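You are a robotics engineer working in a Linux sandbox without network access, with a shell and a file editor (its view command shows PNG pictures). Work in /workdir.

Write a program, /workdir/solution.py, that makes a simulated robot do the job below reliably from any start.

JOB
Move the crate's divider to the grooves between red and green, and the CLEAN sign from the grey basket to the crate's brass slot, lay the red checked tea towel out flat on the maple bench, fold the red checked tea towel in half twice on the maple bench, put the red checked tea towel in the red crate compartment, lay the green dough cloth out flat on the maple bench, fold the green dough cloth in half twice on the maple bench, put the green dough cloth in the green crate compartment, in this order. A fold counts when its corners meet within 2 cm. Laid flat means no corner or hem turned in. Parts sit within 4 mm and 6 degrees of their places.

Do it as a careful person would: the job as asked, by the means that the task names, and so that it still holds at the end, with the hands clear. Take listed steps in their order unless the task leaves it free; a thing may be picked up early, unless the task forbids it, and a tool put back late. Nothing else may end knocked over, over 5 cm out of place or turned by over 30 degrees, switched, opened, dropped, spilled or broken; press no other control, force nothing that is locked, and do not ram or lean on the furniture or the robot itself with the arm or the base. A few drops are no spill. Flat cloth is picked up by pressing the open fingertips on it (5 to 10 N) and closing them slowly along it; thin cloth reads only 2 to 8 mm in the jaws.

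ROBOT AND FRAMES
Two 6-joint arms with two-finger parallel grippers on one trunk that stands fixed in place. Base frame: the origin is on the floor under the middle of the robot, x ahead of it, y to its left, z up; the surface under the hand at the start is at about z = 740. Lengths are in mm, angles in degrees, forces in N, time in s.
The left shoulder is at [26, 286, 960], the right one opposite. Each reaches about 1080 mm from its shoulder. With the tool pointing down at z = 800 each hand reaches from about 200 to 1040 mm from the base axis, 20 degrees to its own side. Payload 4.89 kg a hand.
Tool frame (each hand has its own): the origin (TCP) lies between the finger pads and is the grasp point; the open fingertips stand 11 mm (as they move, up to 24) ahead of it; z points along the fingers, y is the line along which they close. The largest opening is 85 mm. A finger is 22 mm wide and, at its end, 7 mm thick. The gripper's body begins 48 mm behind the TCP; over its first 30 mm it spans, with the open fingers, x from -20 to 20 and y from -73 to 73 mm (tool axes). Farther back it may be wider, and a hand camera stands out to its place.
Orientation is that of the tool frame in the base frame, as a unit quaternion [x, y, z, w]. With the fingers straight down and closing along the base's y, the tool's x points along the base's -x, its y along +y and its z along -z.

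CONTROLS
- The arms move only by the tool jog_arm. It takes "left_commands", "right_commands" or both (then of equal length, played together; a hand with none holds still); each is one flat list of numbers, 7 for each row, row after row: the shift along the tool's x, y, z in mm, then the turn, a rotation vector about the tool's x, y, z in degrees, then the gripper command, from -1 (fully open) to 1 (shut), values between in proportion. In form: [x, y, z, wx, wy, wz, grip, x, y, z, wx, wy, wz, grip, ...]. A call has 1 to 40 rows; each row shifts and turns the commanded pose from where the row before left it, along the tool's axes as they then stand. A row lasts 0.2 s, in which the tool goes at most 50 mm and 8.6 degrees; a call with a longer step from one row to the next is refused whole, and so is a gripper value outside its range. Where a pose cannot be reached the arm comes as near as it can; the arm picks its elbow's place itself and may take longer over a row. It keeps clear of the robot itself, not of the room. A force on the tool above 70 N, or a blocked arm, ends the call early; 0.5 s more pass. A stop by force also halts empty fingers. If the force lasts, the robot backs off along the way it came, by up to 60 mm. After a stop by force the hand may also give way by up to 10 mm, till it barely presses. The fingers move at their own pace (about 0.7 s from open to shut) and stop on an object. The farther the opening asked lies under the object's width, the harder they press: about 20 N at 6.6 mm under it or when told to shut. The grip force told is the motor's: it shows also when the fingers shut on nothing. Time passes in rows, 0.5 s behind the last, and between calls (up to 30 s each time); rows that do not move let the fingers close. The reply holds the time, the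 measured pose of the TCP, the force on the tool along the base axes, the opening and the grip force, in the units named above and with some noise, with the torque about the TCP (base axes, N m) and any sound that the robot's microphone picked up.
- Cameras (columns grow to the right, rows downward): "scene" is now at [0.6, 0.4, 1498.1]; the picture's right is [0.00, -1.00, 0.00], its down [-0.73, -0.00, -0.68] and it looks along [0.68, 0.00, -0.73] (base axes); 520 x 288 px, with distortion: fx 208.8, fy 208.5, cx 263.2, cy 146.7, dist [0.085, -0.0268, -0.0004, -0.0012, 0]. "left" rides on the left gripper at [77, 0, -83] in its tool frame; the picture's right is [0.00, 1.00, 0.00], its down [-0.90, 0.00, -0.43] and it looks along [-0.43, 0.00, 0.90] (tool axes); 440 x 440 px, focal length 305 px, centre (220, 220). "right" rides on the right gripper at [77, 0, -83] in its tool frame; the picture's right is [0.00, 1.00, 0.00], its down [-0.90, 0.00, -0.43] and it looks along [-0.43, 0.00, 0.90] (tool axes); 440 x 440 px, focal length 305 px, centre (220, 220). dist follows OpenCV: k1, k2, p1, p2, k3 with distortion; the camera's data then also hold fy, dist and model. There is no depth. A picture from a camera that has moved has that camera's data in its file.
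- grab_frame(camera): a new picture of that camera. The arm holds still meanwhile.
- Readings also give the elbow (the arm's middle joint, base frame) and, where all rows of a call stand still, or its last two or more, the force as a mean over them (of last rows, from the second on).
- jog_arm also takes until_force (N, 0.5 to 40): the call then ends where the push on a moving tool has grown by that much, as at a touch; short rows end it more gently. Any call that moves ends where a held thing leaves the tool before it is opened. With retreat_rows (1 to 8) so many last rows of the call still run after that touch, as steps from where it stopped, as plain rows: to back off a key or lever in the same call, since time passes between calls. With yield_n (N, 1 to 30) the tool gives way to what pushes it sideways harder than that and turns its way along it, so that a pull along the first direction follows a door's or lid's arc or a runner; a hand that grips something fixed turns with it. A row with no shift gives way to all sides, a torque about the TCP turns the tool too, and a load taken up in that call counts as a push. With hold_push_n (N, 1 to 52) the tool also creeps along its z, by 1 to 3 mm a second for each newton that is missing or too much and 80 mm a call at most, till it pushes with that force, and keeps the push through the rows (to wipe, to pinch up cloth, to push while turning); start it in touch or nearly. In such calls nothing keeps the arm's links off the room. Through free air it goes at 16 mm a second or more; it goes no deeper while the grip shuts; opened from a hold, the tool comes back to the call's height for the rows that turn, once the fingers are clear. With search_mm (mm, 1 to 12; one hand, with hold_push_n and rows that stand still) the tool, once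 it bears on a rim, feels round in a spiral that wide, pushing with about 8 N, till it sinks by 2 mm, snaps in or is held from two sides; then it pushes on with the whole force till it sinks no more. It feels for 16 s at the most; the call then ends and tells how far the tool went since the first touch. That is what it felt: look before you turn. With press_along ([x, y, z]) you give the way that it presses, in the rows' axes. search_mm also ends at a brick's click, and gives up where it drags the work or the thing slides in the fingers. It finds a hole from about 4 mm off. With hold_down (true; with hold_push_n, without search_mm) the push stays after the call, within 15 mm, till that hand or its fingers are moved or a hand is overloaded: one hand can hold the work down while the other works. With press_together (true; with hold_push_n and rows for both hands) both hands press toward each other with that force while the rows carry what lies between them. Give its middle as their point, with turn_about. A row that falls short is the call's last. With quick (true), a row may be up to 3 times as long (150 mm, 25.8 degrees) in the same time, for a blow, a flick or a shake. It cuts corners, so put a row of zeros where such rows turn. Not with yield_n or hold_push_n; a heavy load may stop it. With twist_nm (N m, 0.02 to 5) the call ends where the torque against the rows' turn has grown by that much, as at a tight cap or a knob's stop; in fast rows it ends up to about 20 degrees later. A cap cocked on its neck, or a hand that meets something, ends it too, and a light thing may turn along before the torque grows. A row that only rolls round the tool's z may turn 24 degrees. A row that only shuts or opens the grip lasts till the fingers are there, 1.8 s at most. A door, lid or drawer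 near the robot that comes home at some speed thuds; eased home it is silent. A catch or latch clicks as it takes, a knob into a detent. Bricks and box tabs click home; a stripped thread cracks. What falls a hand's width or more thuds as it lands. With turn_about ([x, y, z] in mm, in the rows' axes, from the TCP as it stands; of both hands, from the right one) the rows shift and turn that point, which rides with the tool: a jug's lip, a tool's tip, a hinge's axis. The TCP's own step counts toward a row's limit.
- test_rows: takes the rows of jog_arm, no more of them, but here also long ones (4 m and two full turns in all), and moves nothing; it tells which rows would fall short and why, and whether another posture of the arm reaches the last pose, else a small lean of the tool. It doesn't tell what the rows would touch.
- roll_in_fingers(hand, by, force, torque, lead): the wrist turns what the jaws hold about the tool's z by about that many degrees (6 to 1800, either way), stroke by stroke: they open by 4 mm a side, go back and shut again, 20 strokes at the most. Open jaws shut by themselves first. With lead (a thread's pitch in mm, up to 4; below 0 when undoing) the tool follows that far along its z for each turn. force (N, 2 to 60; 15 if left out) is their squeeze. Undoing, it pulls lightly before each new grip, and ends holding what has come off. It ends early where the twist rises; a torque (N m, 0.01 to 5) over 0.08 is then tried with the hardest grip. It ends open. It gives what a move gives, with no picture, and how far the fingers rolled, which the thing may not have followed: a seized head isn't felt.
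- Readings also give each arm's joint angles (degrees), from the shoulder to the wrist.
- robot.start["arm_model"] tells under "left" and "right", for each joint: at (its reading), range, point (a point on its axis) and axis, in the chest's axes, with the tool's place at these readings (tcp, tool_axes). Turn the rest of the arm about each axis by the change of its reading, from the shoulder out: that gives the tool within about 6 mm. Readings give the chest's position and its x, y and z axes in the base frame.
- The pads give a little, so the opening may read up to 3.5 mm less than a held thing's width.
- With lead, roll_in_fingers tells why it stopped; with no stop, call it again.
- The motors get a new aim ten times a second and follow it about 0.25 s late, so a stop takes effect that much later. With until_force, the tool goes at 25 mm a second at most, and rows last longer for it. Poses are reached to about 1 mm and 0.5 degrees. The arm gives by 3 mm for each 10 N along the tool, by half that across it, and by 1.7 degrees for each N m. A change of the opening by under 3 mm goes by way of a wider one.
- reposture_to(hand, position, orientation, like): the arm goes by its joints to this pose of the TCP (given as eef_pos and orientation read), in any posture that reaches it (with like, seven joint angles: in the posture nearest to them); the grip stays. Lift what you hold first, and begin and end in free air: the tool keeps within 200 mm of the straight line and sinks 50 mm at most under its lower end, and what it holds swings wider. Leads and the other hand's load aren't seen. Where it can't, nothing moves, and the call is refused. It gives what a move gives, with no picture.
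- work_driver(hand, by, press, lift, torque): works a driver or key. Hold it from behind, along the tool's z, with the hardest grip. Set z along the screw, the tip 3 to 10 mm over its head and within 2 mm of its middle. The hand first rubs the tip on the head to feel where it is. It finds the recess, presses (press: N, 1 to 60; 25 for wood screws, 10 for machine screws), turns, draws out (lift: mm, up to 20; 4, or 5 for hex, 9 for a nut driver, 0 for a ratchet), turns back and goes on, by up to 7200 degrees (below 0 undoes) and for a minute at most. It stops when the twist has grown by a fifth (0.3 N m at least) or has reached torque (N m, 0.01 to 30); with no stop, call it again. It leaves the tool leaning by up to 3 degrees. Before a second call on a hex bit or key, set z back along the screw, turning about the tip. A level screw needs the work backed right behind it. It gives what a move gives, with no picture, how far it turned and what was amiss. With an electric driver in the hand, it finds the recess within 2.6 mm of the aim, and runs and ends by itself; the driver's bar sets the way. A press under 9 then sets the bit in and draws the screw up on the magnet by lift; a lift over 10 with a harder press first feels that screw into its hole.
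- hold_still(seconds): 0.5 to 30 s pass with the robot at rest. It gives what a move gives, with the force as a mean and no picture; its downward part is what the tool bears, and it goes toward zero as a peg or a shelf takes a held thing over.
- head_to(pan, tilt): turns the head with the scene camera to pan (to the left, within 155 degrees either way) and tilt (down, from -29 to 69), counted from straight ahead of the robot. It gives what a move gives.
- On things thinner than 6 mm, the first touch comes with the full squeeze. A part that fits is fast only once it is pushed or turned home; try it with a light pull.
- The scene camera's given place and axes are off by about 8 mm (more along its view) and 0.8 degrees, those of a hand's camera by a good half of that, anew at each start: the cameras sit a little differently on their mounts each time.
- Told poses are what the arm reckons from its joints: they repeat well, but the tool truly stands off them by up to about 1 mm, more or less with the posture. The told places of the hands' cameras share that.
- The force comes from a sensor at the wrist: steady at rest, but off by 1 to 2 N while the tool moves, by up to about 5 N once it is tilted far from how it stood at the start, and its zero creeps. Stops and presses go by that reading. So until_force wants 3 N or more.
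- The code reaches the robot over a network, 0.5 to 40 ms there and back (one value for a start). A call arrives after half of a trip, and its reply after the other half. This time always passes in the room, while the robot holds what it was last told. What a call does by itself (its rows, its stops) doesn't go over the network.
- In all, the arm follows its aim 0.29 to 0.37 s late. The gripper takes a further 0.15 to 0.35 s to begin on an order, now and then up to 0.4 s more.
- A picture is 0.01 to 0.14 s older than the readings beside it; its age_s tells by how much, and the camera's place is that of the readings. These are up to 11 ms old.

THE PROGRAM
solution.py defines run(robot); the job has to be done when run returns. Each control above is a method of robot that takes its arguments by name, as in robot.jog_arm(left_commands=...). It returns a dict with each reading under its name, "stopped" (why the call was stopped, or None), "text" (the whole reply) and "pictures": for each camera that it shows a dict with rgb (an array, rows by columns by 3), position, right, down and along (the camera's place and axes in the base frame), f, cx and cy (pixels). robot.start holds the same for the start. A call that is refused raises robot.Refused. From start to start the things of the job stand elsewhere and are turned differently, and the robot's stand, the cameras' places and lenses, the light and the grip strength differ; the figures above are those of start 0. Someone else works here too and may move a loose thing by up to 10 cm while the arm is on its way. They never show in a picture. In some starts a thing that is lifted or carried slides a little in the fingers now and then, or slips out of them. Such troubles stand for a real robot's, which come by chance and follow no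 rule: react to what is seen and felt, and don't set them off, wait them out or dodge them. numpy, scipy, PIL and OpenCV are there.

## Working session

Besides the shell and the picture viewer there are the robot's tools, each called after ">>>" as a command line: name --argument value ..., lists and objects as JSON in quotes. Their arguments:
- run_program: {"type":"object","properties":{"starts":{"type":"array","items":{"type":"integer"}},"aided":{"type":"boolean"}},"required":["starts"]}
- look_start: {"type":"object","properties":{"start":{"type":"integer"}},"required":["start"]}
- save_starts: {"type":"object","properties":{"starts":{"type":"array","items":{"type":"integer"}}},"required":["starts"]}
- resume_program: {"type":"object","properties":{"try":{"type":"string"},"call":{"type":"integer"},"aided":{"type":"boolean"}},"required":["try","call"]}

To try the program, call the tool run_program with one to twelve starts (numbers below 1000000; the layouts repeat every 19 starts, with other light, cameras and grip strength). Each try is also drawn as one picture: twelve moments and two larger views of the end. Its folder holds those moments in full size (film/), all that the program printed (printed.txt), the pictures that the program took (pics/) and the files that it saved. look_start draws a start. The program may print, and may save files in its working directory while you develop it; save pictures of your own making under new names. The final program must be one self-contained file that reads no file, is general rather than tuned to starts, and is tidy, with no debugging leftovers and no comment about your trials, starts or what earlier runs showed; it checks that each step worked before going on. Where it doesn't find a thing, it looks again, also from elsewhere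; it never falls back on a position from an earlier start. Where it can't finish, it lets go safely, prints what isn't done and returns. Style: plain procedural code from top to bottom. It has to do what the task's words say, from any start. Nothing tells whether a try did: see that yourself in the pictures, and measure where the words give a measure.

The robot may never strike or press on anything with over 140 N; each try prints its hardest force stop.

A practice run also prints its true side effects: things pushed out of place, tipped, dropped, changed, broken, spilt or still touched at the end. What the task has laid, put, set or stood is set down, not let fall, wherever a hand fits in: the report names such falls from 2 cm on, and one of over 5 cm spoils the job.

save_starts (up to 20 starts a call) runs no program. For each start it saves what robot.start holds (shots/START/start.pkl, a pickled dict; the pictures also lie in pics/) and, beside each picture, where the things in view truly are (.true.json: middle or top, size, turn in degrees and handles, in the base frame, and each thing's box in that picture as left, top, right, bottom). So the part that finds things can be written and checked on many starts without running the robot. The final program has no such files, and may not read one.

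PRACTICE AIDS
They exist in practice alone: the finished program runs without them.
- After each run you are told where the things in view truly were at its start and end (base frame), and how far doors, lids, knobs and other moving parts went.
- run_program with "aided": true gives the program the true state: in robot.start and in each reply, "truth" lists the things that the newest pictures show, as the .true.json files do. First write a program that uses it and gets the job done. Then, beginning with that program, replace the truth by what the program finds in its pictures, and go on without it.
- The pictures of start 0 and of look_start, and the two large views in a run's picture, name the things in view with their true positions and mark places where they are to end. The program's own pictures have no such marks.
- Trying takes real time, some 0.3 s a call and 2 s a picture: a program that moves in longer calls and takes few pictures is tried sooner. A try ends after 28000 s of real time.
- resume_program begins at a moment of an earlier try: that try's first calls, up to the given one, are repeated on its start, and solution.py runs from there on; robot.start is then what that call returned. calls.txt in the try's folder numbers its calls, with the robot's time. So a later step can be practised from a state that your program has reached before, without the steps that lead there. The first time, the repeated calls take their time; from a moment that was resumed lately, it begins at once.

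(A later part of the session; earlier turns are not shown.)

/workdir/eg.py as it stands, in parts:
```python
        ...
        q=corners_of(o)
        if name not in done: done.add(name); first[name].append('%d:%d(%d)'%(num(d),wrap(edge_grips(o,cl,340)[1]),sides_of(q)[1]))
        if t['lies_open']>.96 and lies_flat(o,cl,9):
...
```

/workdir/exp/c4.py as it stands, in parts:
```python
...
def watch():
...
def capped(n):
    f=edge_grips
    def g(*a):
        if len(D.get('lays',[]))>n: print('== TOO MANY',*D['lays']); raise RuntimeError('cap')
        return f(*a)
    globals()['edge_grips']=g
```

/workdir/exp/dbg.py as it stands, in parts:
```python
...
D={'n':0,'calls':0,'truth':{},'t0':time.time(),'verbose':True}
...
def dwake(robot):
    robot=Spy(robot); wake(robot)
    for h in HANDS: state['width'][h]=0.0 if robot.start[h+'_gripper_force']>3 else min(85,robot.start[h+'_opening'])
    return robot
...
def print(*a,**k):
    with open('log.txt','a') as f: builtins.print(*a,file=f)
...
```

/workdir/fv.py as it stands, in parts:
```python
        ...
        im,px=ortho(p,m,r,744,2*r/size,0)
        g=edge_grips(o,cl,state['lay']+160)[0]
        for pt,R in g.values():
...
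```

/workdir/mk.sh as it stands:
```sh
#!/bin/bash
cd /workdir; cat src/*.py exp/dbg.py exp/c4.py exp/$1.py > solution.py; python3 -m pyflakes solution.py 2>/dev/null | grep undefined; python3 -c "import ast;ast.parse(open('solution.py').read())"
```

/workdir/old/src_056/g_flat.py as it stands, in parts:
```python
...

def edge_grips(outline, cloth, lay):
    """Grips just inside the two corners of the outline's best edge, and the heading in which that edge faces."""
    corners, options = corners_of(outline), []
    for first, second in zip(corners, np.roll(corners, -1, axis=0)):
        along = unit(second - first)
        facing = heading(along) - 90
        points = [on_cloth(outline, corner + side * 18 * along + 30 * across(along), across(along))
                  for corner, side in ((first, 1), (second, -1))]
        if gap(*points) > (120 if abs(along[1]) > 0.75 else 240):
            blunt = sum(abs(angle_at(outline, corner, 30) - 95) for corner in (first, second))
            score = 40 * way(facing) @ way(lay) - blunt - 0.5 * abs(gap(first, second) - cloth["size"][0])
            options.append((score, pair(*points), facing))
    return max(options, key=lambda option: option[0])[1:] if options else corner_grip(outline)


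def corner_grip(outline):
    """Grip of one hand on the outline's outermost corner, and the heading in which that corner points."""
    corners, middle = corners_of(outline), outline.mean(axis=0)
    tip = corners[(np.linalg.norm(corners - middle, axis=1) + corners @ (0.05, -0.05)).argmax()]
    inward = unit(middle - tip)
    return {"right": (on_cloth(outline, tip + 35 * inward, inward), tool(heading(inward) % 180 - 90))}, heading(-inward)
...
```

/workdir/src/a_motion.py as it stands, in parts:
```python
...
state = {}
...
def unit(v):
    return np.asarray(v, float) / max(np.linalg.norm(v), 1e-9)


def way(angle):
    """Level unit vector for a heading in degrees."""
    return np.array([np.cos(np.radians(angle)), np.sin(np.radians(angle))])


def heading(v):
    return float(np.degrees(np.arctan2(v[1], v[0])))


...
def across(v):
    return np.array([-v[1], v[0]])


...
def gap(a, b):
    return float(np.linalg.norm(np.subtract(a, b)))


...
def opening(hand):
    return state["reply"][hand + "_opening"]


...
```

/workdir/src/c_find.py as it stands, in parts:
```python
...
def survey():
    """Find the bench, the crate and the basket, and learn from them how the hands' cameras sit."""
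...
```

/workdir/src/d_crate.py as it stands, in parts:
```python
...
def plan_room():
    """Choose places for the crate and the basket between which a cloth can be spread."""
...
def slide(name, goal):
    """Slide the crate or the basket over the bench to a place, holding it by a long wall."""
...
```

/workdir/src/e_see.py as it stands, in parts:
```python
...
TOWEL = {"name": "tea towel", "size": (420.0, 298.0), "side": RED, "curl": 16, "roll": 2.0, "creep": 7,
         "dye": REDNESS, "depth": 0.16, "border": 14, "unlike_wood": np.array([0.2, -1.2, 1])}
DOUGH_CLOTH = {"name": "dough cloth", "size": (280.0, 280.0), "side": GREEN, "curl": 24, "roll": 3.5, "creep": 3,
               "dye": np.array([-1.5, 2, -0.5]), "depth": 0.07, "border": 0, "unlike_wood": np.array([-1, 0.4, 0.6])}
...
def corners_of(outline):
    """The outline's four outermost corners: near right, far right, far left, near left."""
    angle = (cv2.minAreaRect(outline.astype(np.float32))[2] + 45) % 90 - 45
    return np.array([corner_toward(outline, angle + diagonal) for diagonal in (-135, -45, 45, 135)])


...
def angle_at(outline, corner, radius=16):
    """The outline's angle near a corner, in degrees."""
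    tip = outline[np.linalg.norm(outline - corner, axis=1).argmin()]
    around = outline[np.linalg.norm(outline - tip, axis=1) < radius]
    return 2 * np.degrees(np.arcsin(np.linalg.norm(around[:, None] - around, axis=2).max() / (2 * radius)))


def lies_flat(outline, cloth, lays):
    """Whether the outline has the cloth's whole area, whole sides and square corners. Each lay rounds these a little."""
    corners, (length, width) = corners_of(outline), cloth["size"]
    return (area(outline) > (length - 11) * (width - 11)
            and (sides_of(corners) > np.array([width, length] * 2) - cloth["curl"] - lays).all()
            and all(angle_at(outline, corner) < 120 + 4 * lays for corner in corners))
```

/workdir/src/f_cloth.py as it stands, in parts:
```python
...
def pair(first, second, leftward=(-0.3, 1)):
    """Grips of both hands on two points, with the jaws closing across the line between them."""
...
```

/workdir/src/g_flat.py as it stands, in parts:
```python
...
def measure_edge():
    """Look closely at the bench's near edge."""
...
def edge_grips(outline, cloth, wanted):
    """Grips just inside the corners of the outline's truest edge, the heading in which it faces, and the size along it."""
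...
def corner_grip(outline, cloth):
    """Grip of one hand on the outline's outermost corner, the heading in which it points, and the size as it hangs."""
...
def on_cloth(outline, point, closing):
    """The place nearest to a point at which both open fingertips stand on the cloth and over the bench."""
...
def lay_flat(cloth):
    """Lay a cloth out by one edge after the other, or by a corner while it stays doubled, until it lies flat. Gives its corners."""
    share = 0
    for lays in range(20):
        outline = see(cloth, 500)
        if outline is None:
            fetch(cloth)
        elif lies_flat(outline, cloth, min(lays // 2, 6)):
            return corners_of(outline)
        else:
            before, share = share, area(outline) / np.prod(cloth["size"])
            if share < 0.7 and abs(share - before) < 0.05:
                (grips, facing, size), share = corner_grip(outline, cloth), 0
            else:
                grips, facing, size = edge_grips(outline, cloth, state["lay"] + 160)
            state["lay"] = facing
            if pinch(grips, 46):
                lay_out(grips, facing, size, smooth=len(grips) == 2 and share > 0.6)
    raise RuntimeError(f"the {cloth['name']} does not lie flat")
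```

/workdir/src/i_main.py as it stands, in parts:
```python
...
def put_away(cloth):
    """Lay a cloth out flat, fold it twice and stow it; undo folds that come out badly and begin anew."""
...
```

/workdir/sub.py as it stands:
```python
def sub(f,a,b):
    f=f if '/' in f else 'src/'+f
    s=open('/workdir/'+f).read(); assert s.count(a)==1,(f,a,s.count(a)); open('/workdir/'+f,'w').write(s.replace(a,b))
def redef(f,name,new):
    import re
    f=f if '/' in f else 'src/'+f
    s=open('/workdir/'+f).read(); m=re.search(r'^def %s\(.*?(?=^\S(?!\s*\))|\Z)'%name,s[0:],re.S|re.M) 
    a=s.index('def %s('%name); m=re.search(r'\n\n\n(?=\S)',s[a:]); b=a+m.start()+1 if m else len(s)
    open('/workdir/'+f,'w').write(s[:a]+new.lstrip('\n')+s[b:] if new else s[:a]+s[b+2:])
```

View /workdir/v/m.png

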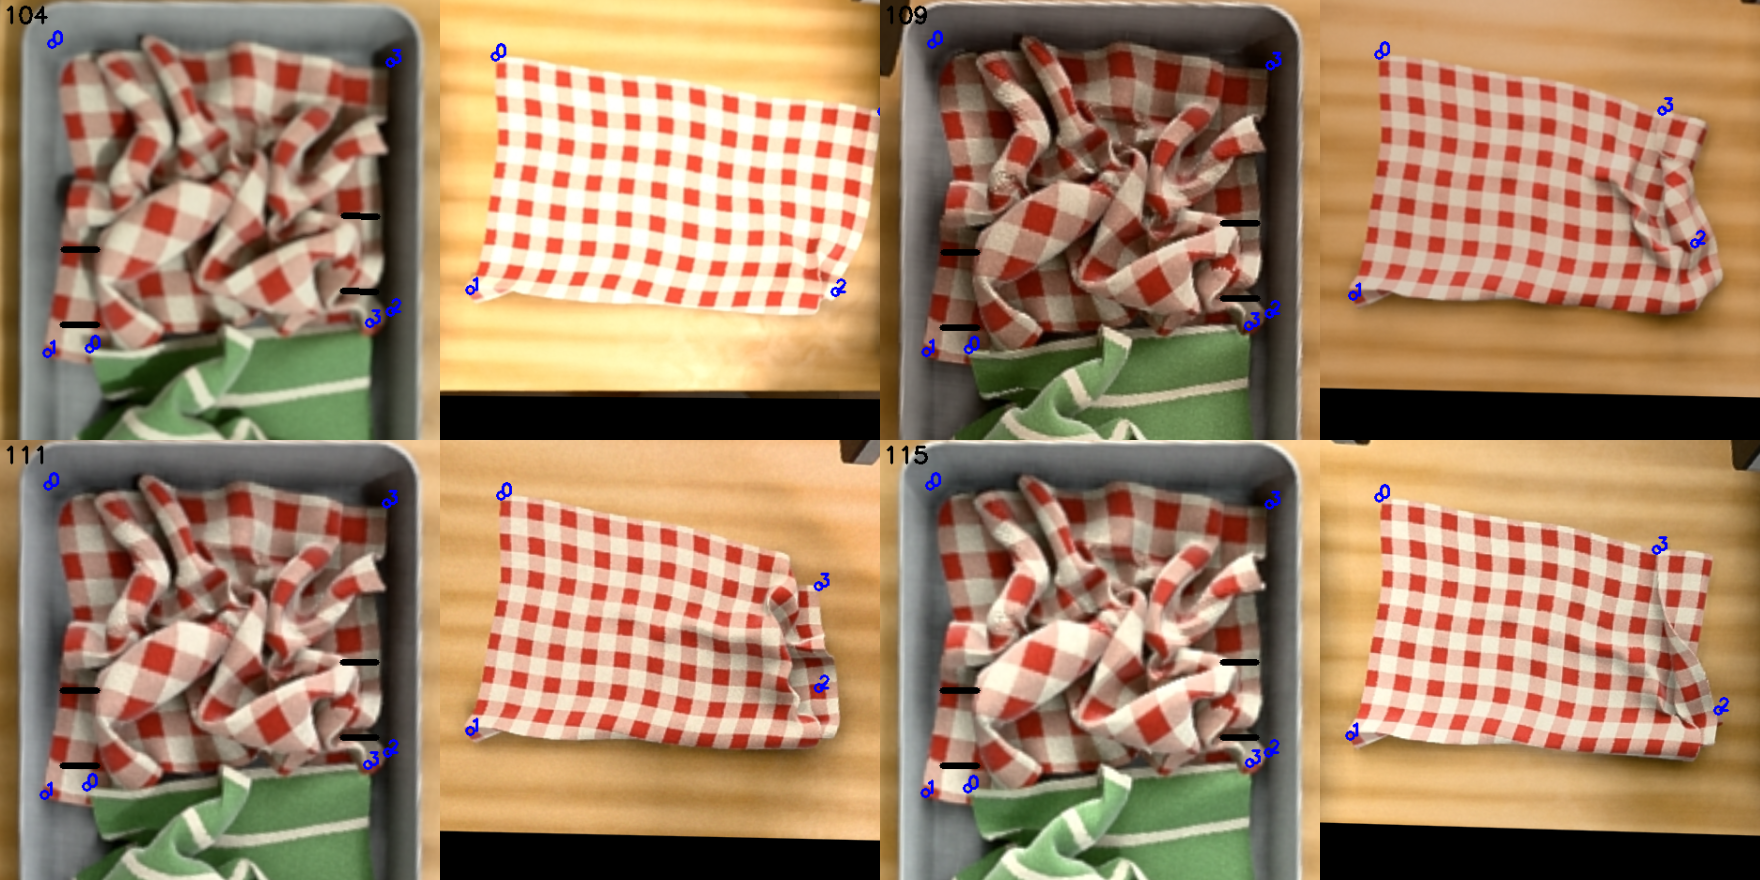

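```bash
cd /workdir && cat > /tmp/ed.py <<'EOF'
from sub import *
redef('src/g_flat.py','edge_grips','''def edge_grips(outline, cloth, lay):
    """Grips just inside the corners of the outline's truest edge, the heading in which it faces, and the size along it.

    Best is a whole edge that trailed in the last lay. Failing that, a side edge lets the flaps of that lay fall out."""
    corners, options = corners_of(outline), []
    for first, second in zip(corners, np.roll(corners, -1, axis=0)):
        along, length = unit(second - first), gap(first, second)
        facing = heading(along) - 90
        points = [on_cloth(outline, corner + side * 18 * along + 31 * across(along), across(along))
                  for corner, side in ((first, 1), (second, -1))]
        if gap(*points) > (120 if abs(along[1]) > 0.75 else 200):
            size = cloth["size"][::-1] if length < np.ptp(outline @ across(along)) else cloth["size"]
            score = 0.5 * min(length, cloth["size"][1]) - sum(abs(angle_at(outline, corner, 30) - 95) for corner in (first, second))
            if abs(length - size[0]) < 16:
                score += 0.6 * length + 40 * way(facing) @ way(lay + 160)
            else:
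                score -= 80 * abs(way(facing) @ way(lay))
            options.append((score, pair(*points, (-0.3 * along[0], 1)), facing, size))
    return max(options, key=lambda option: option[0])[1:] if options else corner_grip(outline, cloth)
''')
sub('src/g_flat.py','edge_grips(outline, cloth, state["lay"] + 160)','edge_grips(outline, cloth, state["lay"])')
EOF
PYTHONPATH=/workdir python3 /tmp/ed.py; sed -i "s/state\['lay'\]+160/state.get('lay',180)/" fv.py; sed -i 's/edge_grips(o,cl,340)/edge_grips(o,cl,180)/' eg.py; python3 fv.py tea "[0]" 4 340 57; cat exp/e31.py; cat src/d_crate.py
```

```text
def dump_towel():
    travel({"right": parked("right")}, OPEN)
    g=basket_grips(find('basket'),TOWEL); g={'right':g.get('right') or (world(state['basket'],(-70,60)),tool(90))}
    travel({'left':parked('left')})
    for _ in range(3):
        if pinch(g,42,FLOOR+3): break
    k=moved(g,state['crate'][:2]+(0,-20))
    follow([over(g,0,0,200),over(moved(g,middle_of(g)-(0,150)),0,0,480),over(k,0,0,480),over(k,0,0,330),over(k,0,0,150)],240); set_jaws({'right':60},rest=0)
def cs(tag,cloth):
    snap('right'); c=C(cloth); o=[1,2,3,0] if cloth is DOUGH_CLOTH else [state['order'][i] for i in (1,0,3,2)]
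    if tag=='a12': D['org']=np.array([*c[o[1],:2],740])
    print('==   ',tag,''.join(v3(x-D['org']) for x in c[o]),[opening(h) for h in HANDS])
@guarded
def run(robot):
    robot=dwake(robot); D['verbose']=False; watch(); v=variant(); cl=DOUGH_CLOTH
    rel,cl['roll'],iron=v%3,(3,6)[v//3%2],v//6; print('== VAR rel',rel,'roll',cl['roll'],'iron',iron)
    survey(); plan_room(); slide('crate',state['aside']['crate']); measure_edge()
    travel({"right": parked("right")}, OPEN); slide('basket',state['aside']['basket']); dump_towel()
    ga=gather
    def g2(hands,width,push,pace,drags=None):
        if drags and not iron and sys._getframe(2).f_code.co_name=='fetch': return set_jaws({h:50 for h in hands},rest=0)
        return ga(hands,width,push,pace,drags)
    globals()['gather']=g2
    def ld(grips,lay,height,lean,widths):
        cs('a12',cl); back=way(90-lean)
        def off(g):
            for k,w in enumerate(widths):
                follow([over(g,lay,*(back*(2*i+1)+(0,height)),-lean,w) for i in range(4*k,4*k+4)],70); cs('w%d'%w,cl)
            follow([over(g,lay,lean*.8,height+22,-lean),over(g,lay,lean*1.2,height+80,-lean)],70); cs('off',cl)
        if rel==0: off(grips)
        elif rel==1: off({'left':grips['left']}); off({'right':grips['right']})
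        else:
            follow([over(grips,lay,0,height,-15)],70); cs('up ',cl)
            follow([over(grips,lay,w/2*.97,height+w*.1,-15,w) for w in np.linspace(6,48,8)],70,rest=1); cs('opn',cl)
            follow([over(grips,lay,28,80,-15)],100); cs('off',cl)
    globals()['lay_down']=ld
    fetch(cl); c=fold_once(cl,lay_flat(cl))
    if c is not None: fold_again(cl,c)


# ---------------------------------------------------------------- making room

def lower(hand, z, push=6.0):
    """Lower a hand to a height, or until it touches something. Gives the height that it reached."""
    move({hand: [(at(pose(hand)[0], z), None, None)]}, speed=25, until_force=push)
    return pose(hand)[0][2]


def rise(hand, z=CLEAR, width=None):
    move({hand: [(at(pose(hand)[0], z), None, width)]}, speed=140)


def take(hand, position, orientation, width, clearance):
    """Come down over a thin upright plate and shut on it. Tells whether it is held."""
    travel({hand: (position + UP * clearance, orientation)}, width, rest=2)
    if lower(hand, position[2]) < position[2] + 3:
        set_jaws({hand: 0}, rest=0)
        if 1 < opening(hand) < 11:
            return True
        set_jaws({hand: width}, rest=0)
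    rise(hand)
    return False


def plan_room():
    """Choose places for the crate and the basket between which a cloth can be spread."""
    near, right = state["bench"]
    x, y = max(near + 230, 560), 380.0
    while spare("right", at((x + 45, y - 90), BASKET_RIM + TIPS), tool(90)) < 5 and y > 0:
        y -= 10
    aside = max(right + 135, min(-440, y - 750))
    y = max(y, aside + 735)
    state["aside"] = {"crate": np.array([max(near + 255, 580), aside, 180 * round(state["crate"][2] / 180)]),
                      "basket": np.array([x, y, 180])}
    state["work"] = state["cloth"] = np.array([x, (aside + y) / 2 + 6])


def slide(name, goal):
    """Slide the crate or the basket over the bench to a place, holding it by a long wall."""
    hand = THINGS[name][0]
    side, rim, spots = {"crate": (CRATE_SIDE + CRATE_WALL / 2, CRATE_RIM, (-130, -85, -38, 38, 85, 130)),
                        "basket": (BASKET_HALF[1] - 2, BASKET_RIM, (0, 60, 120))}[name]
    for attempt in range(6):
        change = at(goal[:2] - state[name][:2], wrap(goal[2] - state[name][2]))
        if np.linalg.norm(change[:2]) < 15 + 5 * attempt and abs(change[2]) < 6 + 3 * attempt:
            return
        change[2] += np.clip(change[2], -5, 5) * min(attempt, 1)
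        count = int(max(np.linalg.norm(change[:2]) / 22, abs(change[2]) / 6)) + 1
        places = [state[name] + change * part for part in np.linspace(0, 1, count + 1)]
        plans = []
        for u, v, flip in itertools.product(spots, (side, -side), (0, 180)):
            path = [(at(world(place, (u, v)), rim + 6), tool(place[2] + flip), None) for place in places]
            ease = min(spare(hand, position + UP * 80, orientation) for position, orientation, _ in path)
            plans.append((min(ease, 30) * 10 - abs(u) - abs(wrap(places[0][2] + flip)) / 4 - abs(path[0][0][1]) / 9, path))
        path = max(plans, key=lambda plan: plan[0])[1]
        if take(hand, *path[0][:2], 26, 24):
            move({hand: path[1:]}, speed=130)
            set_jaws({hand: 26}, rest=0)
            state[name] = np.array(goal, float)
        find(name)
    raise RuntimeError(f"the {name} cannot be moved")
```

View /workdir/v/m.png

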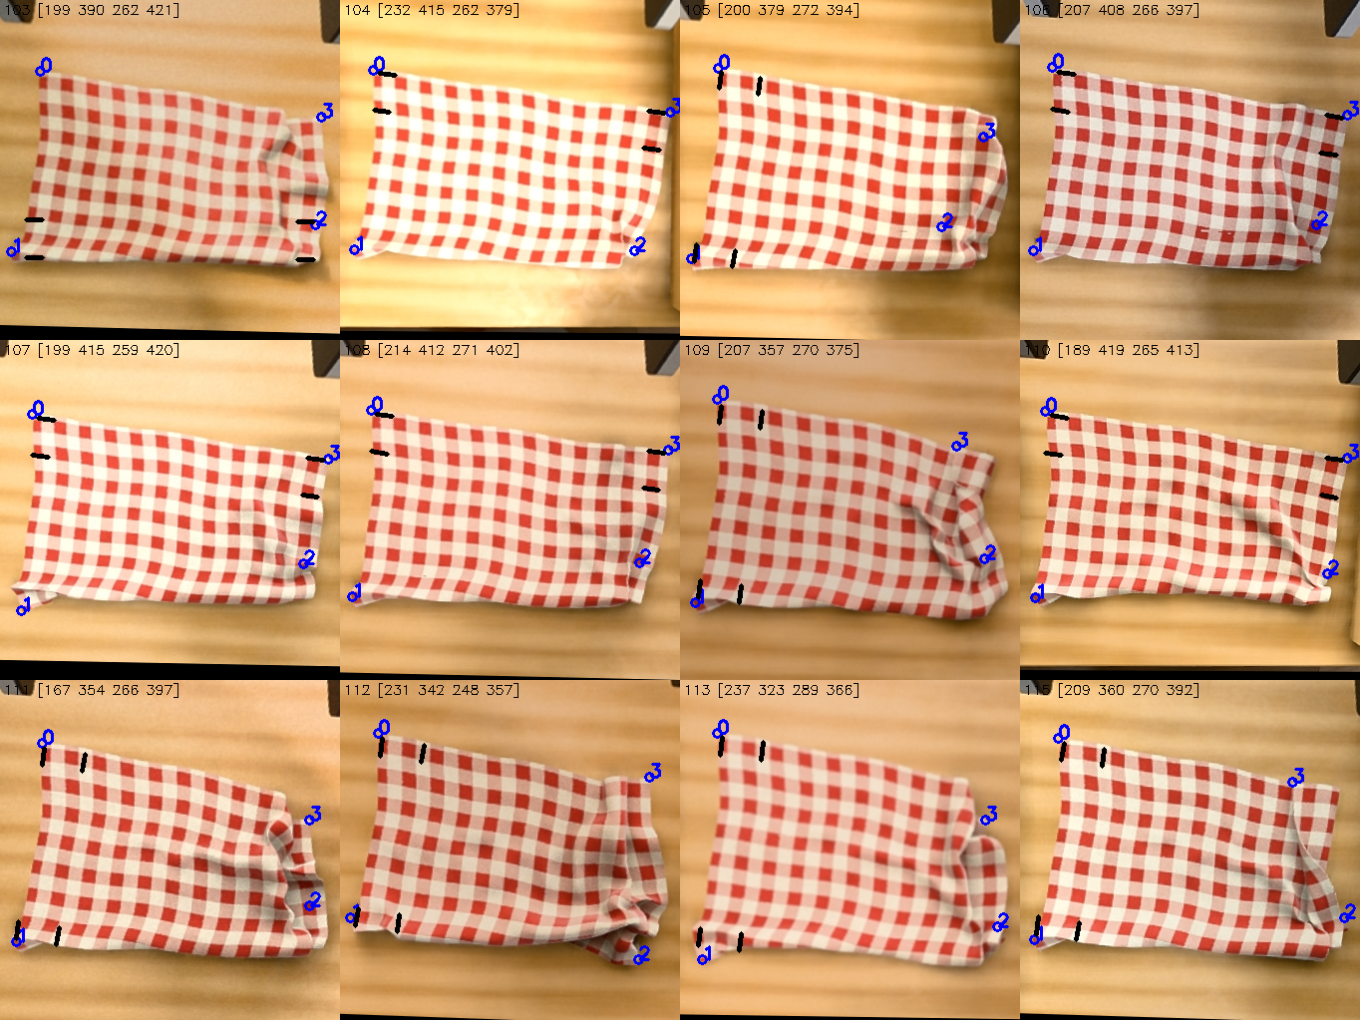

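```bash
cd /workdir && cat > /tmp/ed.py <<'EOF'
from sub import *
sub('src/g_flat.py','if abs(length - size[0]) < 16:','if abs(length - size[0]) < 16 and way(facing) @ way(lay) < 0.7:')
sub('src/g_flat.py','min(lays // 2, 6)','np.clip(lays - 3, 0, 12) / 2')
sub('src/e_see.py','def lies_flat(outline, cloth, lays):','def lies_flat(outline, cloth, leeway):')
sub('src/e_see.py',' Each lay rounds these a little.','')
sub('src/e_see.py','cloth["curl"] - lays','cloth["curl"] - leeway')
sub('src/e_see.py','120 + 4 * lays','120 + 4 * leeway')
EOF
PYTHONPATH=/workdir python3 /tmp/ed.py; cat > exp/e34.py <<'EOF'
@guarded
def run(robot):
    robot=dwake(robot); D['verbose']=False; watch()
    f=follow
    def g(steps,speed,**k):
        r=f(steps,speed,**k); w=sys._getframe(1).f_code.co_name
        if w=='lay_out' and speed in(180,90): print('  lay',speed,[opening(h) for h in steps[0]],r)
        return r
    globals()['follow']=g
    isf=is_folded
    def h(c,cloth,folds,lee):
        r=isf(c,cloth,folds,lee)
        if state['reply']['clock']>400 and not r and lee<20: raise RuntimeError('time cap')
        return r
    globals()['is_folded']=h
    capped(5)
    survey(); plan_room(); slide('crate',state['aside']['crate']); measure_edge()
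    put_away(TOWEL); put_away(DOUGH_CLOTH)
EOF
./mk.sh e34
```

```text
(no output)
```

>>> run_program --starts '[114,116,117,118,119,120,121,123,125,127,129,131]' --aided true

```text
start 114: the program ran to its end; ended at 396 s after 166 calls; force stops 0; side effects: none; picture: runs/059_start114/film.png
truly, at the start (base frame, mm): linen crate middle [734.0, -473.0, 765.0], turned 109.0 degrees; crate divider middle [576.0, -529.0, 779.0], turned 109.0 degrees; clean sign middle [436.0, 290.0, 781.0], turned -86.0 degrees; red checked tea towel middle [717.0, 308.0, 759.0], its own corners [[808.0, 423.0, 746.0], [613.0, 412.0, 768.0], [653.0, 195.0, 747.0], [811.0, 207.0, 749.0]], 32% lying open; maple bench top [810.0, -10.0, 740.0], turned 90.0 degrees; red crate compartment top [641.0, -506.0, 746.0], turned 109.0 degrees; green dough cloth middle [545.0, 298.0, 758.0], its own corners [[617.0, 385.0, 767.0], [445.0, 386.0, 753.0], [459.0, 193.0, 745.0], [645.0, 208.0, 745.0]], 45% lying open; green crate compartment top [828.0, -440.0, 746.0], turned 109.0 degrees; grey wash basket middle [629.0, 302.0, 767.0], turned -86.0 degrees
truly, at the end (base frame, mm): linen crate middle [635.0, -444.0, 765.0], turned 91.0 degrees; crate divider middle [468.0, -449.0, 779.0], turned 91.0 degrees; clean sign middle [413.0, 349.0, 781.0], turned -90.0 degrees; red checked tea towel middle [549.0, -444.0, 751.0], its own corners [[614.0, -549.0, 747.0], [606.0, -546.0, 755.0], [609.0, -551.0, 754.0], [614.0, -550.0, 751.0]], 26% lying open; maple bench top [810.0, -10.0, 740.0], turned 90.0 degrees; red crate compartment top [537.0, -447.0, 746.0], turned 91.0 degrees; green dough cloth middle [737.0, -440.0, 751.0], its own corners [[799.0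, -511.0, 752.0], [799.0, -508.0, 747.0], [799.0, -510.0, 749.0], [800.0, -505.0, 751.0]], 27% lying open; green crate compartment top [735.0, -442.0, 746.0], turned 91.0 degrees; grey wash basket middle [606.0, 350.0, 767.0], turned -90.0 degrees

start 116: the program ran to its end; ended at 48 s after 42 calls; force stops 0; side effects: none; picture: runs/059_start116/film.png
truly, at the start (base frame, mm): linen crate middle [693.0, -387.0, 765.0], turned -163.0 degrees; crate divider middle [741.0, -548.0, 779.0], turned -163.0 degrees; clean sign middle [432.0, 245.0, 781.0], turned -87.0 degrees; red checked tea towel middle [713.0, 261.0, 759.0], its own corners [[805.0, 376.0, 746.0], [610.0, 366.0, 768.0], [649.0, 149.0, 747.0], [806.0, 160.0, 749.0]], 32% lying open; maple bench top [810.0, -10.0, 740.0], turned 90.0 degrees; red crate compartment top [721.0, -481.0, 746.0], turned -163.0 degrees; green dough cloth middle [541.0, 252.0, 758.0], its own corners [[613.0, 339.0, 767.0], [441.0, 341.0, 753.0], [455.0, 148.0, 745.0], [640.0, 162.0, 745.0]], 46% lying open; green crate compartment top [665.0, -292.0, 746.0], turned -163.0 degrees; grey wash basket middle [625.0, 256.0, 767.0], turned -87.0 degrees
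truly, at the end (base frame, mm): linen crate middle [693.0, -387.0, 765.0], turned -163.0 degrees; crate divider middle [741.0, -548.0, 779.0], turned -163.0 degrees; clean sign middle [432.0, 245.0, 781.0], turned -87.0 degrees; red checked tea towel middle [713.0, 261.0, 759.0], its own corners [[805.0, 376.0, 746.0], [610.0, 366.0, 768.0], [649.0, 149.0, 747.0], [806.0, 160.0, 749.0]], 32% lying open; maple bench top [810.0, -10.0, 740.0], turned 90.0 degrees; red crate compartment top [721.0, -481.0, 746.0], turned -163.0 degrees; green dough cloth middle [541.0, 252.0, 758.0], its own corners [[613.0, 339.0, 767.0], [441.0, 341.0, 753.0], [455.0, 148.0, 745.0], [640.0, 162.0, 745.0]], 46% lying open; green crate compartment top [665.0, -292.0, 746.0], turned -163.0 degrees

start 117: the program ran to its end; ended at 424 s after 169 calls; force stops 0; side effects: none; picture: runs/059_start117/film.png
truly, at the start (base frame, mm): linen crate middle [657.0, -360.0, 765.0], turned 56.0 degrees; crate divider middle [518.0, -267.0, 779.0], turned 56.0 degrees; clean sign middle [387.0, 401.0, 781.0], turned -102.0 degrees; red checked tea towel middle [662.0, 343.0, 759.0], its own corners [[781.0, 429.0, 746.0], [590.0, 471.0, 767.0], [571.0, 252.0, 747.0], [726.0, 221.0, 749.0]], 33% lying open; maple bench top [760.0, 40.0, 740.0], turned 90.0 degrees; red crate compartment top [575.0, -305.0, 746.0], turned 56.0 degrees; green dough cloth middle [494.0, 380.0, 758.0], its own corners [[586.0, 445.0, 767.0], [421.0, 492.0, 753.0], [383.0, 301.0, 745.0], [566.0, 266.0, 745.0]], 46% lying open; green crate compartment top [740.0, -415.0, 746.0], turned 56.0 degrees; grey wash basket middle [576.0, 361.0, 767.0], turned -102.0 degrees
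truly, at the end (base frame, mm): linen crate middle [575.0, -444.0, 765.0], turned 90.0 degrees; crate divider middle [407.0, -444.0, 779.0], turned 90.0 degrees; clean sign middle [364.0, 382.0, 781.0], turned -91.0 degrees; red checked tea towel middle [489.0, -439.0, 752.0], its own corners [[545.0, -547.0, 747.0], [546.0, -536.0, 752.0], [551.0, -549.0, 751.0], [547.0, -549.0, 749.0]], 27% lying open; maple bench top [760.0, 40.0, 740.0], turned 90.0 degrees; red crate compartment top [476.0, -444.0, 746.0], turned 90.0 degrees; green dough cloth middle [676.0, -440.0, 752.0], its own corners [[736.0, -509.0, 752.0], [728.0, -502.0, 747.0], [736.0, -512.0, 749.0], [738.0, -515.0, 751.0]], 27% lying open; green crate compartment top [674.0, -444.0, 746.0], turned 90.0 degrees; grey wash basket middle [557.0, 379.0, 767.0], turned -91.0 degrees

start 118: the program ran to its end; ended at 427 s after 167 calls; force stops 0; side effects: none; picture: runs/059_start118/film.png
truly, at the start (base frame, mm): linen crate middle [749.0, -103.0, 765.0], turned -85.0 degrees; crate divider middle [916.0, -89.0, 779.0], turned -85.0 degrees; clean sign middle [426.0, 514.0, 781.0], turned -92.0 degrees; red checked tea towel middle [707.0, 504.0, 759.0], its own corners [[809.0, 609.0, 746.0], [614.0, 618.0, 768.0], [632.0, 398.0, 747.0], [790.0, 394.0, 749.0]], 32% lying open; maple bench top [810.0, 190.0, 740.0], turned 90.0 degrees; red crate compartment top [847.0, -94.0, 746.0], turned -85.0 degrees; green dough cloth middle [535.0, 511.0, 758.0], its own corners [[614.0, 590.0, 767.0], [444.0, 609.0, 753.0], [439.0, 415.0, 745.0], [625.0, 412.0, 745.0]], 46% lying open; green crate compartment top [650.0, -111.0, 746.0], turned -85.0 degrees; grey wash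 basket middle [618.0, 507.0, 767.0], turned -92.0 degrees
truly, at the end (base frame, mm): linen crate middle [632.0, -367.0, 765.0], turned -90.0 degrees; crate divider middle [800.0, -366.0, 779.0], turned -90.0 degrees; clean sign middle [398.0, 371.0, 781.0], turned -90.0 degrees; red checked tea towel middle [730.0, -371.0, 753.0], its own corners [[797.0, -464.0, 766.0], [791.0, -460.0, 776.0], [797.0, -464.0, 781.0], [796.0, -467.0, 777.0]], 25% lying open; maple bench top [810.0, 190.0, 740.0], turned 90.0 degrees; red crate compartment top [731.0, -366.0, 746.0], turned -90.0 degrees; green dough cloth middle [545.0, -366.0, 752.0], its own corners [[600.0, -439.0, 753.0], [601.0, -433.0, 747.0], [603.0, -442.0, 749.0], [603.0, -437.0, 750.0]], 27% lying open; green crate compartment top [533.0, -367.0, 746.0], turned -90.0 degrees; grey wash basket middle [591.0, 370.0, 767.0], turned -90.0 degrees

start 119: the program ran to its end; ended at 425 s after 163 calls; force stops 0; side effects: none; picture: runs/059_start119/film.png
truly, at the start (base frame, mm): linen crate middle [684.0, -294.0, 765.0], turned 127.0 degrees; crate divider middle [550.0, -394.0, 779.0], turned 127.0 degrees; clean sign middle [390.0, 407.0, 781.0], turned -92.0 degrees; red checked tea towel middle [671.0, 397.0, 759.0], its own corners [[774.0, 502.0, 746.0], [578.0, 511.0, 768.0], [597.0, 291.0, 747.0], [754.0, 287.0, 749.0]], 32% lying open; maple bench top [760.0, 140.0, 740.0], turned 90.0 degrees; red crate compartment top [605.0, -353.0, 746.0], turned 127.0 degrees; green dough cloth middle [499.0, 404.0, 758.0], its own corners [[579.0, 484.0, 768.0], [408.0, 502.0, 753.0], [403.0, 308.0, 745.0], [589.0, 305.0, 745.0]], 46% lying open; green crate compartment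 top [764.0, -234.0, 746.0], turned 127.0 degrees; grey wash basket middle [583.0, 400.0, 767.0], turned -92.0 degrees
truly, at the end (base frame, mm): linen crate middle [599.0, -406.0, 765.0], turned 99.0 degrees; crate divider middle [434.0, -433.0, 779.0], turned 99.0 degrees; clean sign middle [367.0, 381.0, 781.0], turned -91.0 degrees; red checked tea towel middle [517.0, -416.0, 751.0], its own corners [[592.0, -511.0, 747.0], [586.0, -511.0, 753.0], [591.0, -514.0, 750.0], [590.0, -516.0, 748.0]], 27% lying open; maple bench top [760.0, 140.0, 740.0], turned 90.0 degrees; red crate compartment top [502.0, -422.0, 746.0], turned 99.0 degrees; green dough cloth middle [702.0, -388.0, 752.0], its own corners [[768.0, -453.0, 752.0], [773.0, -445.0, 747.0], [774.0, -452.0, 749.0], [771.0, -448.0, 750.0]], 27% lying open; green crate compartment top [697.0, -391.0, 746.0], turned 99.0 degrees; grey wash basket middle [560.0, 379.0, 767.0], turned -91.0 degrees

start 120: the program ran to its end; ended at 471 s after 187 calls; force stops 0; side effects: none; picture: runs/059_start120/film.png
truly, at the start (base frame, mm): linen crate middle [594.0, -353.0, 765.0], turned 48.0 degrees; crate divider middle [470.0, -240.0, 779.0], turned 48.0 degrees; clean sign middle [336.0, 366.0, 781.0], turned -89.0 degrees; red checked tea towel middle [617.0, 372.0, 759.0], its own corners [[713.0, 483.0, 746.0], [518.0, 481.0, 768.0], [549.0, 262.0, 747.0], [707.0, 267.0, 749.0]], 32% lying open; maple bench top [710.0, 90.0, 740.0], turned 90.0 degrees; red crate compartment top [521.0, -287.0, 746.0], turned 48.0 degrees; green dough cloth middle [445.0, 369.0, 758.0], its own corners [[519.0, 453.0, 768.0], [349.0, 462.0, 753.0], [355.0, 268.0, 745.0], [540.0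, 275.0, 745.0]], 46% lying open; green crate compartment top [668.0, -420.0, 746.0], turned 48.0 degrees; grey wash basket middle [529.0, 370.0, 767.0], turned -89.0 degrees
truly, at the end (base frame, mm): linen crate middle [541.0, -450.0, 765.0], turned 81.0 degrees; crate divider middle [375.0, -424.0, 779.0], turned 81.0 degrees; clean sign middle [359.0, 378.0, 781.0], turned -89.0 degrees; red checked tea towel middle [460.0, -436.0, 752.0], its own corners [[496.0, -553.0, 747.0], [495.0, -546.0, 756.0], [501.0, -553.0, 754.0], [494.0, -554.0, 750.0]], 27% lying open; maple bench top [710.0, 90.0, 740.0], turned 90.0 degrees; red crate compartment top [444.0, -435.0, 746.0], turned 81.0 degrees; green dough cloth middle [645.0, -464.0, 752.0], its own corners [[690.0, -549.0, 753.0], [690.0, -539.0, 747.0], [692.0, -546.0, 749.0], [691.0, -544.0, 750.0]], 27% lying open; green crate compartment top [640.0, -465.0, 746.0], turned 81.0 degrees; grey wash basket middle [552.0, 380.0, 767.0], turned -89.0 degrees

start 121: the program ran to its end; ended at 444 s after 172 calls; force stops 0; side effects: none; picture: runs/059_start121/film.png
truly, at the start (base frame, mm): linen crate middle [923.0, -213.0, 765.0], turned 121.0 degrees; crate divider middle [780.0, -300.0, 779.0], turned 121.0 degrees; clean sign middle [485.0, 515.0, 781.0], turned -100.0 degrees; red checked tea towel middle [762.0, 464.0, 759.0], its own corners [[879.0, 553.0, 746.0], [687.0, 591.0, 768.0], [672.0, 371.0, 747.0], [828.0, 343.0, 749.0]], 33% lying open; maple bench top [860.0, 140.0, 740.0], turned 90.0 degrees; red crate compartment top [839.0, -264.0, 746.0], turned 121.0 degrees; green dough cloth middle [593.0, 497.0, 758.0], its own corners [[684.0, 564.0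, 766.0], [517.0, 607.0, 753.0], [484.0, 416.0, 745.0], [667.0, 385.0, 745.0]], 46% lying open; green crate compartment top [1008.0, -162.0, 746.0], turned 121.0 degrees; grey wash basket middle [675.0, 480.0, 767.0], turned -100.0 degrees
truly, at the end (base frame, mm): linen crate middle [689.0, -414.0, 765.0], turned 91.0 degrees; crate divider middle [522.0, -418.0, 779.0], turned 91.0 degrees; clean sign middle [471.0, 324.0, 781.0], turned -90.0 degrees; red checked tea towel middle [602.0, -416.0, 751.0], its own corners [[669.0, -521.0, 747.0], [667.0, -511.0, 755.0], [669.0, -518.0, 752.0], [671.0, -521.0, 750.0]], 26% lying open; maple bench top [860.0, 140.0, 740.0], turned 90.0 degrees; red crate compartment top [591.0, -416.0, 746.0], turned 91.0 degrees; green dough cloth middle [792.0, -412.0, 751.0], its own corners [[849.0, -487.0, 752.0], [848.0, -484.0, 747.0], [847.0, -486.0, 751.0], [855.0, -479.0, 750.0]], 27% lying open; green crate compartment top [789.0, -412.0, 746.0], turned 91.0 degrees; grey wash basket middle [664.0, 324.0, 767.0], turned -90.0 degrees
truly, parts that move: second window handle turns from 0 (shut) to 90 (open) degrees: 0 at the start, 0 to 0 on the way, 0 at the end

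start 123: the program ran to its end; ended at 553 s after 186 calls; force stops 0; side effects: none; picture: runs/059_start123/film.png
truly, at the start (base frame, mm): linen crate middle [706.0, -254.0, 765.0], turned 87.0 degrees; crate divider middle [538.0, -246.0, 779.0], turned 87.0 degrees; clean sign middle [490.0, 505.0, 781.0], turned -95.0 degrees; red checked tea towel middle [770.0, 482.0, 759.0], its own corners [[877.0, 582.0, 746.0], [682.0, 600.0, 768.0], [691.0, 380.0, 747.0], [848.0, 369.0, 749.0]], 32% lying open; maple bench top [860.0, 190.0, 740.0], turned 90.0 degrees; red crate compartment top [607.0, -249.0, 746.0], turned 87.0 degrees; green dough cloth middle [598.0, 497.0, 758.0], its own corners [[682.0, 573.0, 766.0], [512.0, 599.0, 753.0], [498.0, 405.0, 745.0], [684.0, 394.0, 745.0]], 46% lying open; green crate compartment top [805.0, -258.0, 746.0], turned 87.0 degrees; grey wash basket middle [682.0, 489.0, 767.0], turned -95.0 degrees
truly, at the end (base frame, mm): linen crate middle [690.0, -355.0, 765.0], turned 90.0 degrees; crate divider middle [522.0, -356.0, 779.0], turned 90.0 degrees; clean sign middle [472.0, 377.0, 781.0], turned -91.0 degrees; red checked tea towel middle [642.0, 24.0, 745.0], its own corners [[713.0, -86.0, 744.0], [709.0, -76.0, 743.0], [708.0, -73.0, 741.0], [711.0, -75.0, 753.0]], 26% lying open; maple bench top [860.0, 190.0, 740.0], turned 90.0 degrees; green dough cloth middle [582.0, 377.0, 757.0], its own corners [[680.0, 459.0, 745.0], [488.0, 473.0, 754.0], [487.0, 277.0, 745.0], [685.0, 281.0, 745.0]], 50% lying open; grey wash basket middle [665.0, 374.0, 767.0], turned -91.0 degrees

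start 125: the program ran to its end; ended at 410 s after 164 calls; force stops 0; side effects: none; picture: runs/059_start125/film.png
truly, at the start (base frame, mm): linen crate middle [943.0, -299.0, 765.0], turned -144.0 degrees; crate divider middle [1042.0, -434.0, 779.0], turned -144.0 degrees; clean sign middle [434.0, 453.0, 781.0], turned -100.0 degrees; red checked tea towel middle [710.0, 403.0, 759.0], its own corners [[827.0, 493.0, 746.0], [634.0, 530.0, 768.0], [622.0, 309.0, 747.0], [777.0, 283.0, 749.0]], 33% lying open; maple bench top [810.0, 90.0, 740.0], turned 90.0 degrees; red crate compartment top [1001.0, -379.0, 746.0], turned -144.0 degrees; green dough cloth middle [541.0, 435.0, 758.0], its own corners [[632.0, 502.0, 766.0], [465.0, 545.0, 753.0], [433.0, 353.0, 745.0], [616.0, 324.0, 745.0]], 46% lying open; green crate compartment top [884.0, -219.0, 746.0], turned -144.0 degrees; grey wash basket middle [623.0, 419.0, 767.0], turned -100.0 degrees
truly, at the end (base frame, mm): linen crate middle [633.0, -443.0, 765.0], turned -92.0 degrees; crate divider middle [801.0, -448.0, 779.0], turned -92.0 degrees; clean sign middle [400.0, 360.0, 781.0], turned -90.0 degrees; red checked tea towel middle [731.0, -445.0, 752.0], its own corners [[795.0, -543.0, 764.0], [794.0, -540.0, 772.0], [795.0, -544.0, 770.0], [794.0, -545.0, 767.0]], 25% lying open; maple bench top [810.0, 90.0, 740.0], turned 90.0 degrees; red crate compartment top [732.0, -446.0, 746.0], turned -92.0 degrees; green dough cloth middle [546.0, -439.0, 752.0], its own corners [[602.0, -516.0, 753.0], [603.0, -502.0, 747.0], [603.0, -512.0, 748.0], [606.0, -513.0, 750.0]], 27% lying open; green crate compartment top [534.0, -440.0, 746.0], turned -92.0 degrees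; grey wash basket middle [593.0, 359.0, 767.0], turned -90.0 degrees
truly, parts that move: second window handle turns from 0 (shut) to 90 (open) degrees: 0 at the start, 0 to 0 on the way, 0 at the end

start 127: the program ran to its end; ended at 405 s after 160 calls; force stops 0; side effects: none; picture: runs/059_start127/film.png
truly, at the start (base frame, mm): linen crate middle [796.0, -393.0, 765.0], turned -151.0 degrees; crate divider middle [878.0, -540.0, 779.0], turned -151.0 degrees; clean sign middle [440.0, 290.0, 781.0], turned -79.0 degrees; red checked tea towel middle [716.0, 343.0, 759.0], its own corners [[793.0, 468.0, 746.0], [600.0, 434.0, 768.0], [667.0, 223.0, 747.0], [822.0, 254.0, 749.0]], 32% lying open; maple bench top [810.0, -10.0, 740.0], turned 90.0 degrees; red crate compartment top [844.0, -479.0, 746.0], turned -151.0 degrees; green dough cloth middle [547.0, 312.0, 758.0], its own corners [[607.0, 407.0, 767.0], [437.0, 387.0, 753.0], [475.0, 197.0, 745.0], [656.0, 235.0, 745.0]], 46% lying open; green crate compartment top [748.0, -306.0, 746.0], turned -151.0 degrees; grey wash basket middle [629.0, 326.0, 767.0], turned -79.0 degrees
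truly, at the end (base frame, mm): linen crate middle [662.0, -440.0, 765.0], turned -90.0 degrees; crate divider middle [830.0, -441.0, 779.0], turned -90.0 degrees; clean sign middle [431.0, 328.0, 781.0], turned -89.0 degrees; red checked tea towel middle [759.0, -442.0, 752.0], its own corners [[825.0, -541.0, 768.0], [818.0, -538.0, 775.0], [819.0, -540.0, 775.0], [825.0, -538.0, 773.0]], 26% lying open; maple bench top [810.0, -10.0, 740.0], turned 90.0 degrees; green dough cloth middle [579.0, -40.0, 746.0], its own corners [[642.0, -112.0, 749.0], [641.0, -99.0, 741.0], [642.0, -106.0, 742.0], [645.0, -105.0, 743.0]], 27% lying open; green crate compartment top [562.0, -439.0, 746.0], turned -90.0 degrees; grey wash basket middle [624.0, 330.0, 767.0], turned -89.0 degrees

start 129: the program ran to its end; ended at 418 s after 166 calls; force stops 0; side effects: none; picture: runs/059_start129/film.png
truly, at the start (base frame, mm): linen crate middle [879.0, -377.0, 765.0], turned 10.0 degrees; crate divider middle [850.0, -212.0, 779.0], turned 10.0 degrees; clean sign middle [531.0, 363.0, 781.0], turned -86.0 degrees; red checked tea towel middle [812.0, 384.0, 759.0], its own corners [[902.0, 500.0, 746.0], [707.0, 487.0, 768.0], [750.0, 271.0, 747.0], [907.0, 284.0, 749.0]], 32% lying open; maple bench top [910.0, 90.0, 740.0], turned 90.0 degrees; red crate compartment top [862.0, -280.0, 746.0], turned 10.0 degrees; green dough cloth middle [640.0, 372.0, 758.0], its own corners [[711.0, 460.0, 767.0], [539.0, 460.0, 753.0], [556.0, 266.0, 745.0], [741.0, 284.0, 745.0]], 46% lying open; green crate compartment top [896.0, -475.0, 746.0], turned 10.0 degrees; grey wash basket middle [724.0, 378.0, 767.0], turned -86.0 degrees
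truly, at the end (base frame, mm): linen crate middle [737.0, -470.0, 765.0], turned 89.0 degrees; crate divider middle [569.0, -465.0, 779.0], turned 89.0 degrees; clean sign middle [514.0, 270.0, 781.0], turned -90.0 degrees; red checked tea towel middle [658.0, -465.0, 751.0], its own corners [[715.0, -575.0, 747.0], [709.0, -570.0, 753.0], [712.0, -576.0, 751.0], [715.0, -577.0, 750.0]], 27% lying open; maple bench top [910.0, 90.0, 740.0], turned 90.0 degrees; red crate compartment top [639.0, -467.0, 746.0], turned 89.0 degrees; green dough cloth middle [840.0, -469.0, 752.0], its own corners [[896.0, -538.0, 755.0], [889.0, -539.0, 747.0], [894.0, -545.0, 749.0], [900.0, -544.0, 748.0]], 27% lying open; green crate compartment top [836.0, -472.0, 746.0], turned 89.0 degrees; grey wash basket middle [707.0, 270.0, 767.0], turned -90.0 degrees

start 131: the program ran to its end; ended at 401 s after 155 calls; force stops 0; side effects: none; picture: runs/059_start131/film.png
truly, at the start (base frame, mm): linen crate middle [724.0, -281.0, 765.0], turned 57.0 degrees; crate divider middle [583.0, -190.0, 779.0], turned 57.0 degrees; clean sign middle [426.0, 359.0, 781.0], turned -93.0 degrees; red checked tea towel middle [707.0, 343.0, 759.0], its own corners [[812.0, 446.0, 746.0], [617.0, 459.0, 768.0], [630.0, 239.0, 747.0], [788.0, 232.0, 749.0]], 32% lying open; maple bench top [810.0, 90.0, 740.0], turned 90.0 degrees; red crate compartment top [641.0, -227.0, 746.0], turned 57.0 degrees; green dough cloth middle [535.0, 354.0, 758.0], its own corners [[617.0, 432.0, 766.0], [447.0, 454.0, 753.0], [438.0, 260.0, 745.0], [623.0, 253.0, 745.0]], 46% lying open; green crate compartment top [808.0, -335.0, 746.0], turned 57.0 degrees; grey wash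 basket middle [619.0, 348.0, 767.0], turned -93.0 degrees
truly, at the end (base frame, mm): linen crate middle [639.0, -443.0, 765.0], turned 91.0 degrees; crate divider middle [471.0, -446.0, 779.0], turned 91.0 degrees; clean sign middle [426.0, 359.0, 781.0], turned -93.0 degrees; red checked tea towel middle [554.0, -443.0, 751.0], its own corners [[623.0, -548.0, 747.0], [615.0, -544.0, 754.0], [619.0, -549.0, 750.0], [621.0, -549.0, 749.0]], 27% lying open; maple bench top [810.0, 90.0, 740.0], turned 90.0 degrees; red crate compartment top [540.0, -445.0, 746.0], turned 91.0 degrees; green dough cloth middle [743.0, -439.0, 752.0], its own corners [[802.0, -514.0, 753.0], [801.0, -502.0, 747.0], [802.0, -510.0, 749.0], [804.0, -511.0, 750.0]], 27% lying open; green crate compartment top [738.0, -441.0, 746.0], turned 91.0 degrees; grey wash basket middle [619.0, 348.0, 767.0], turned -93.0 degrees
```

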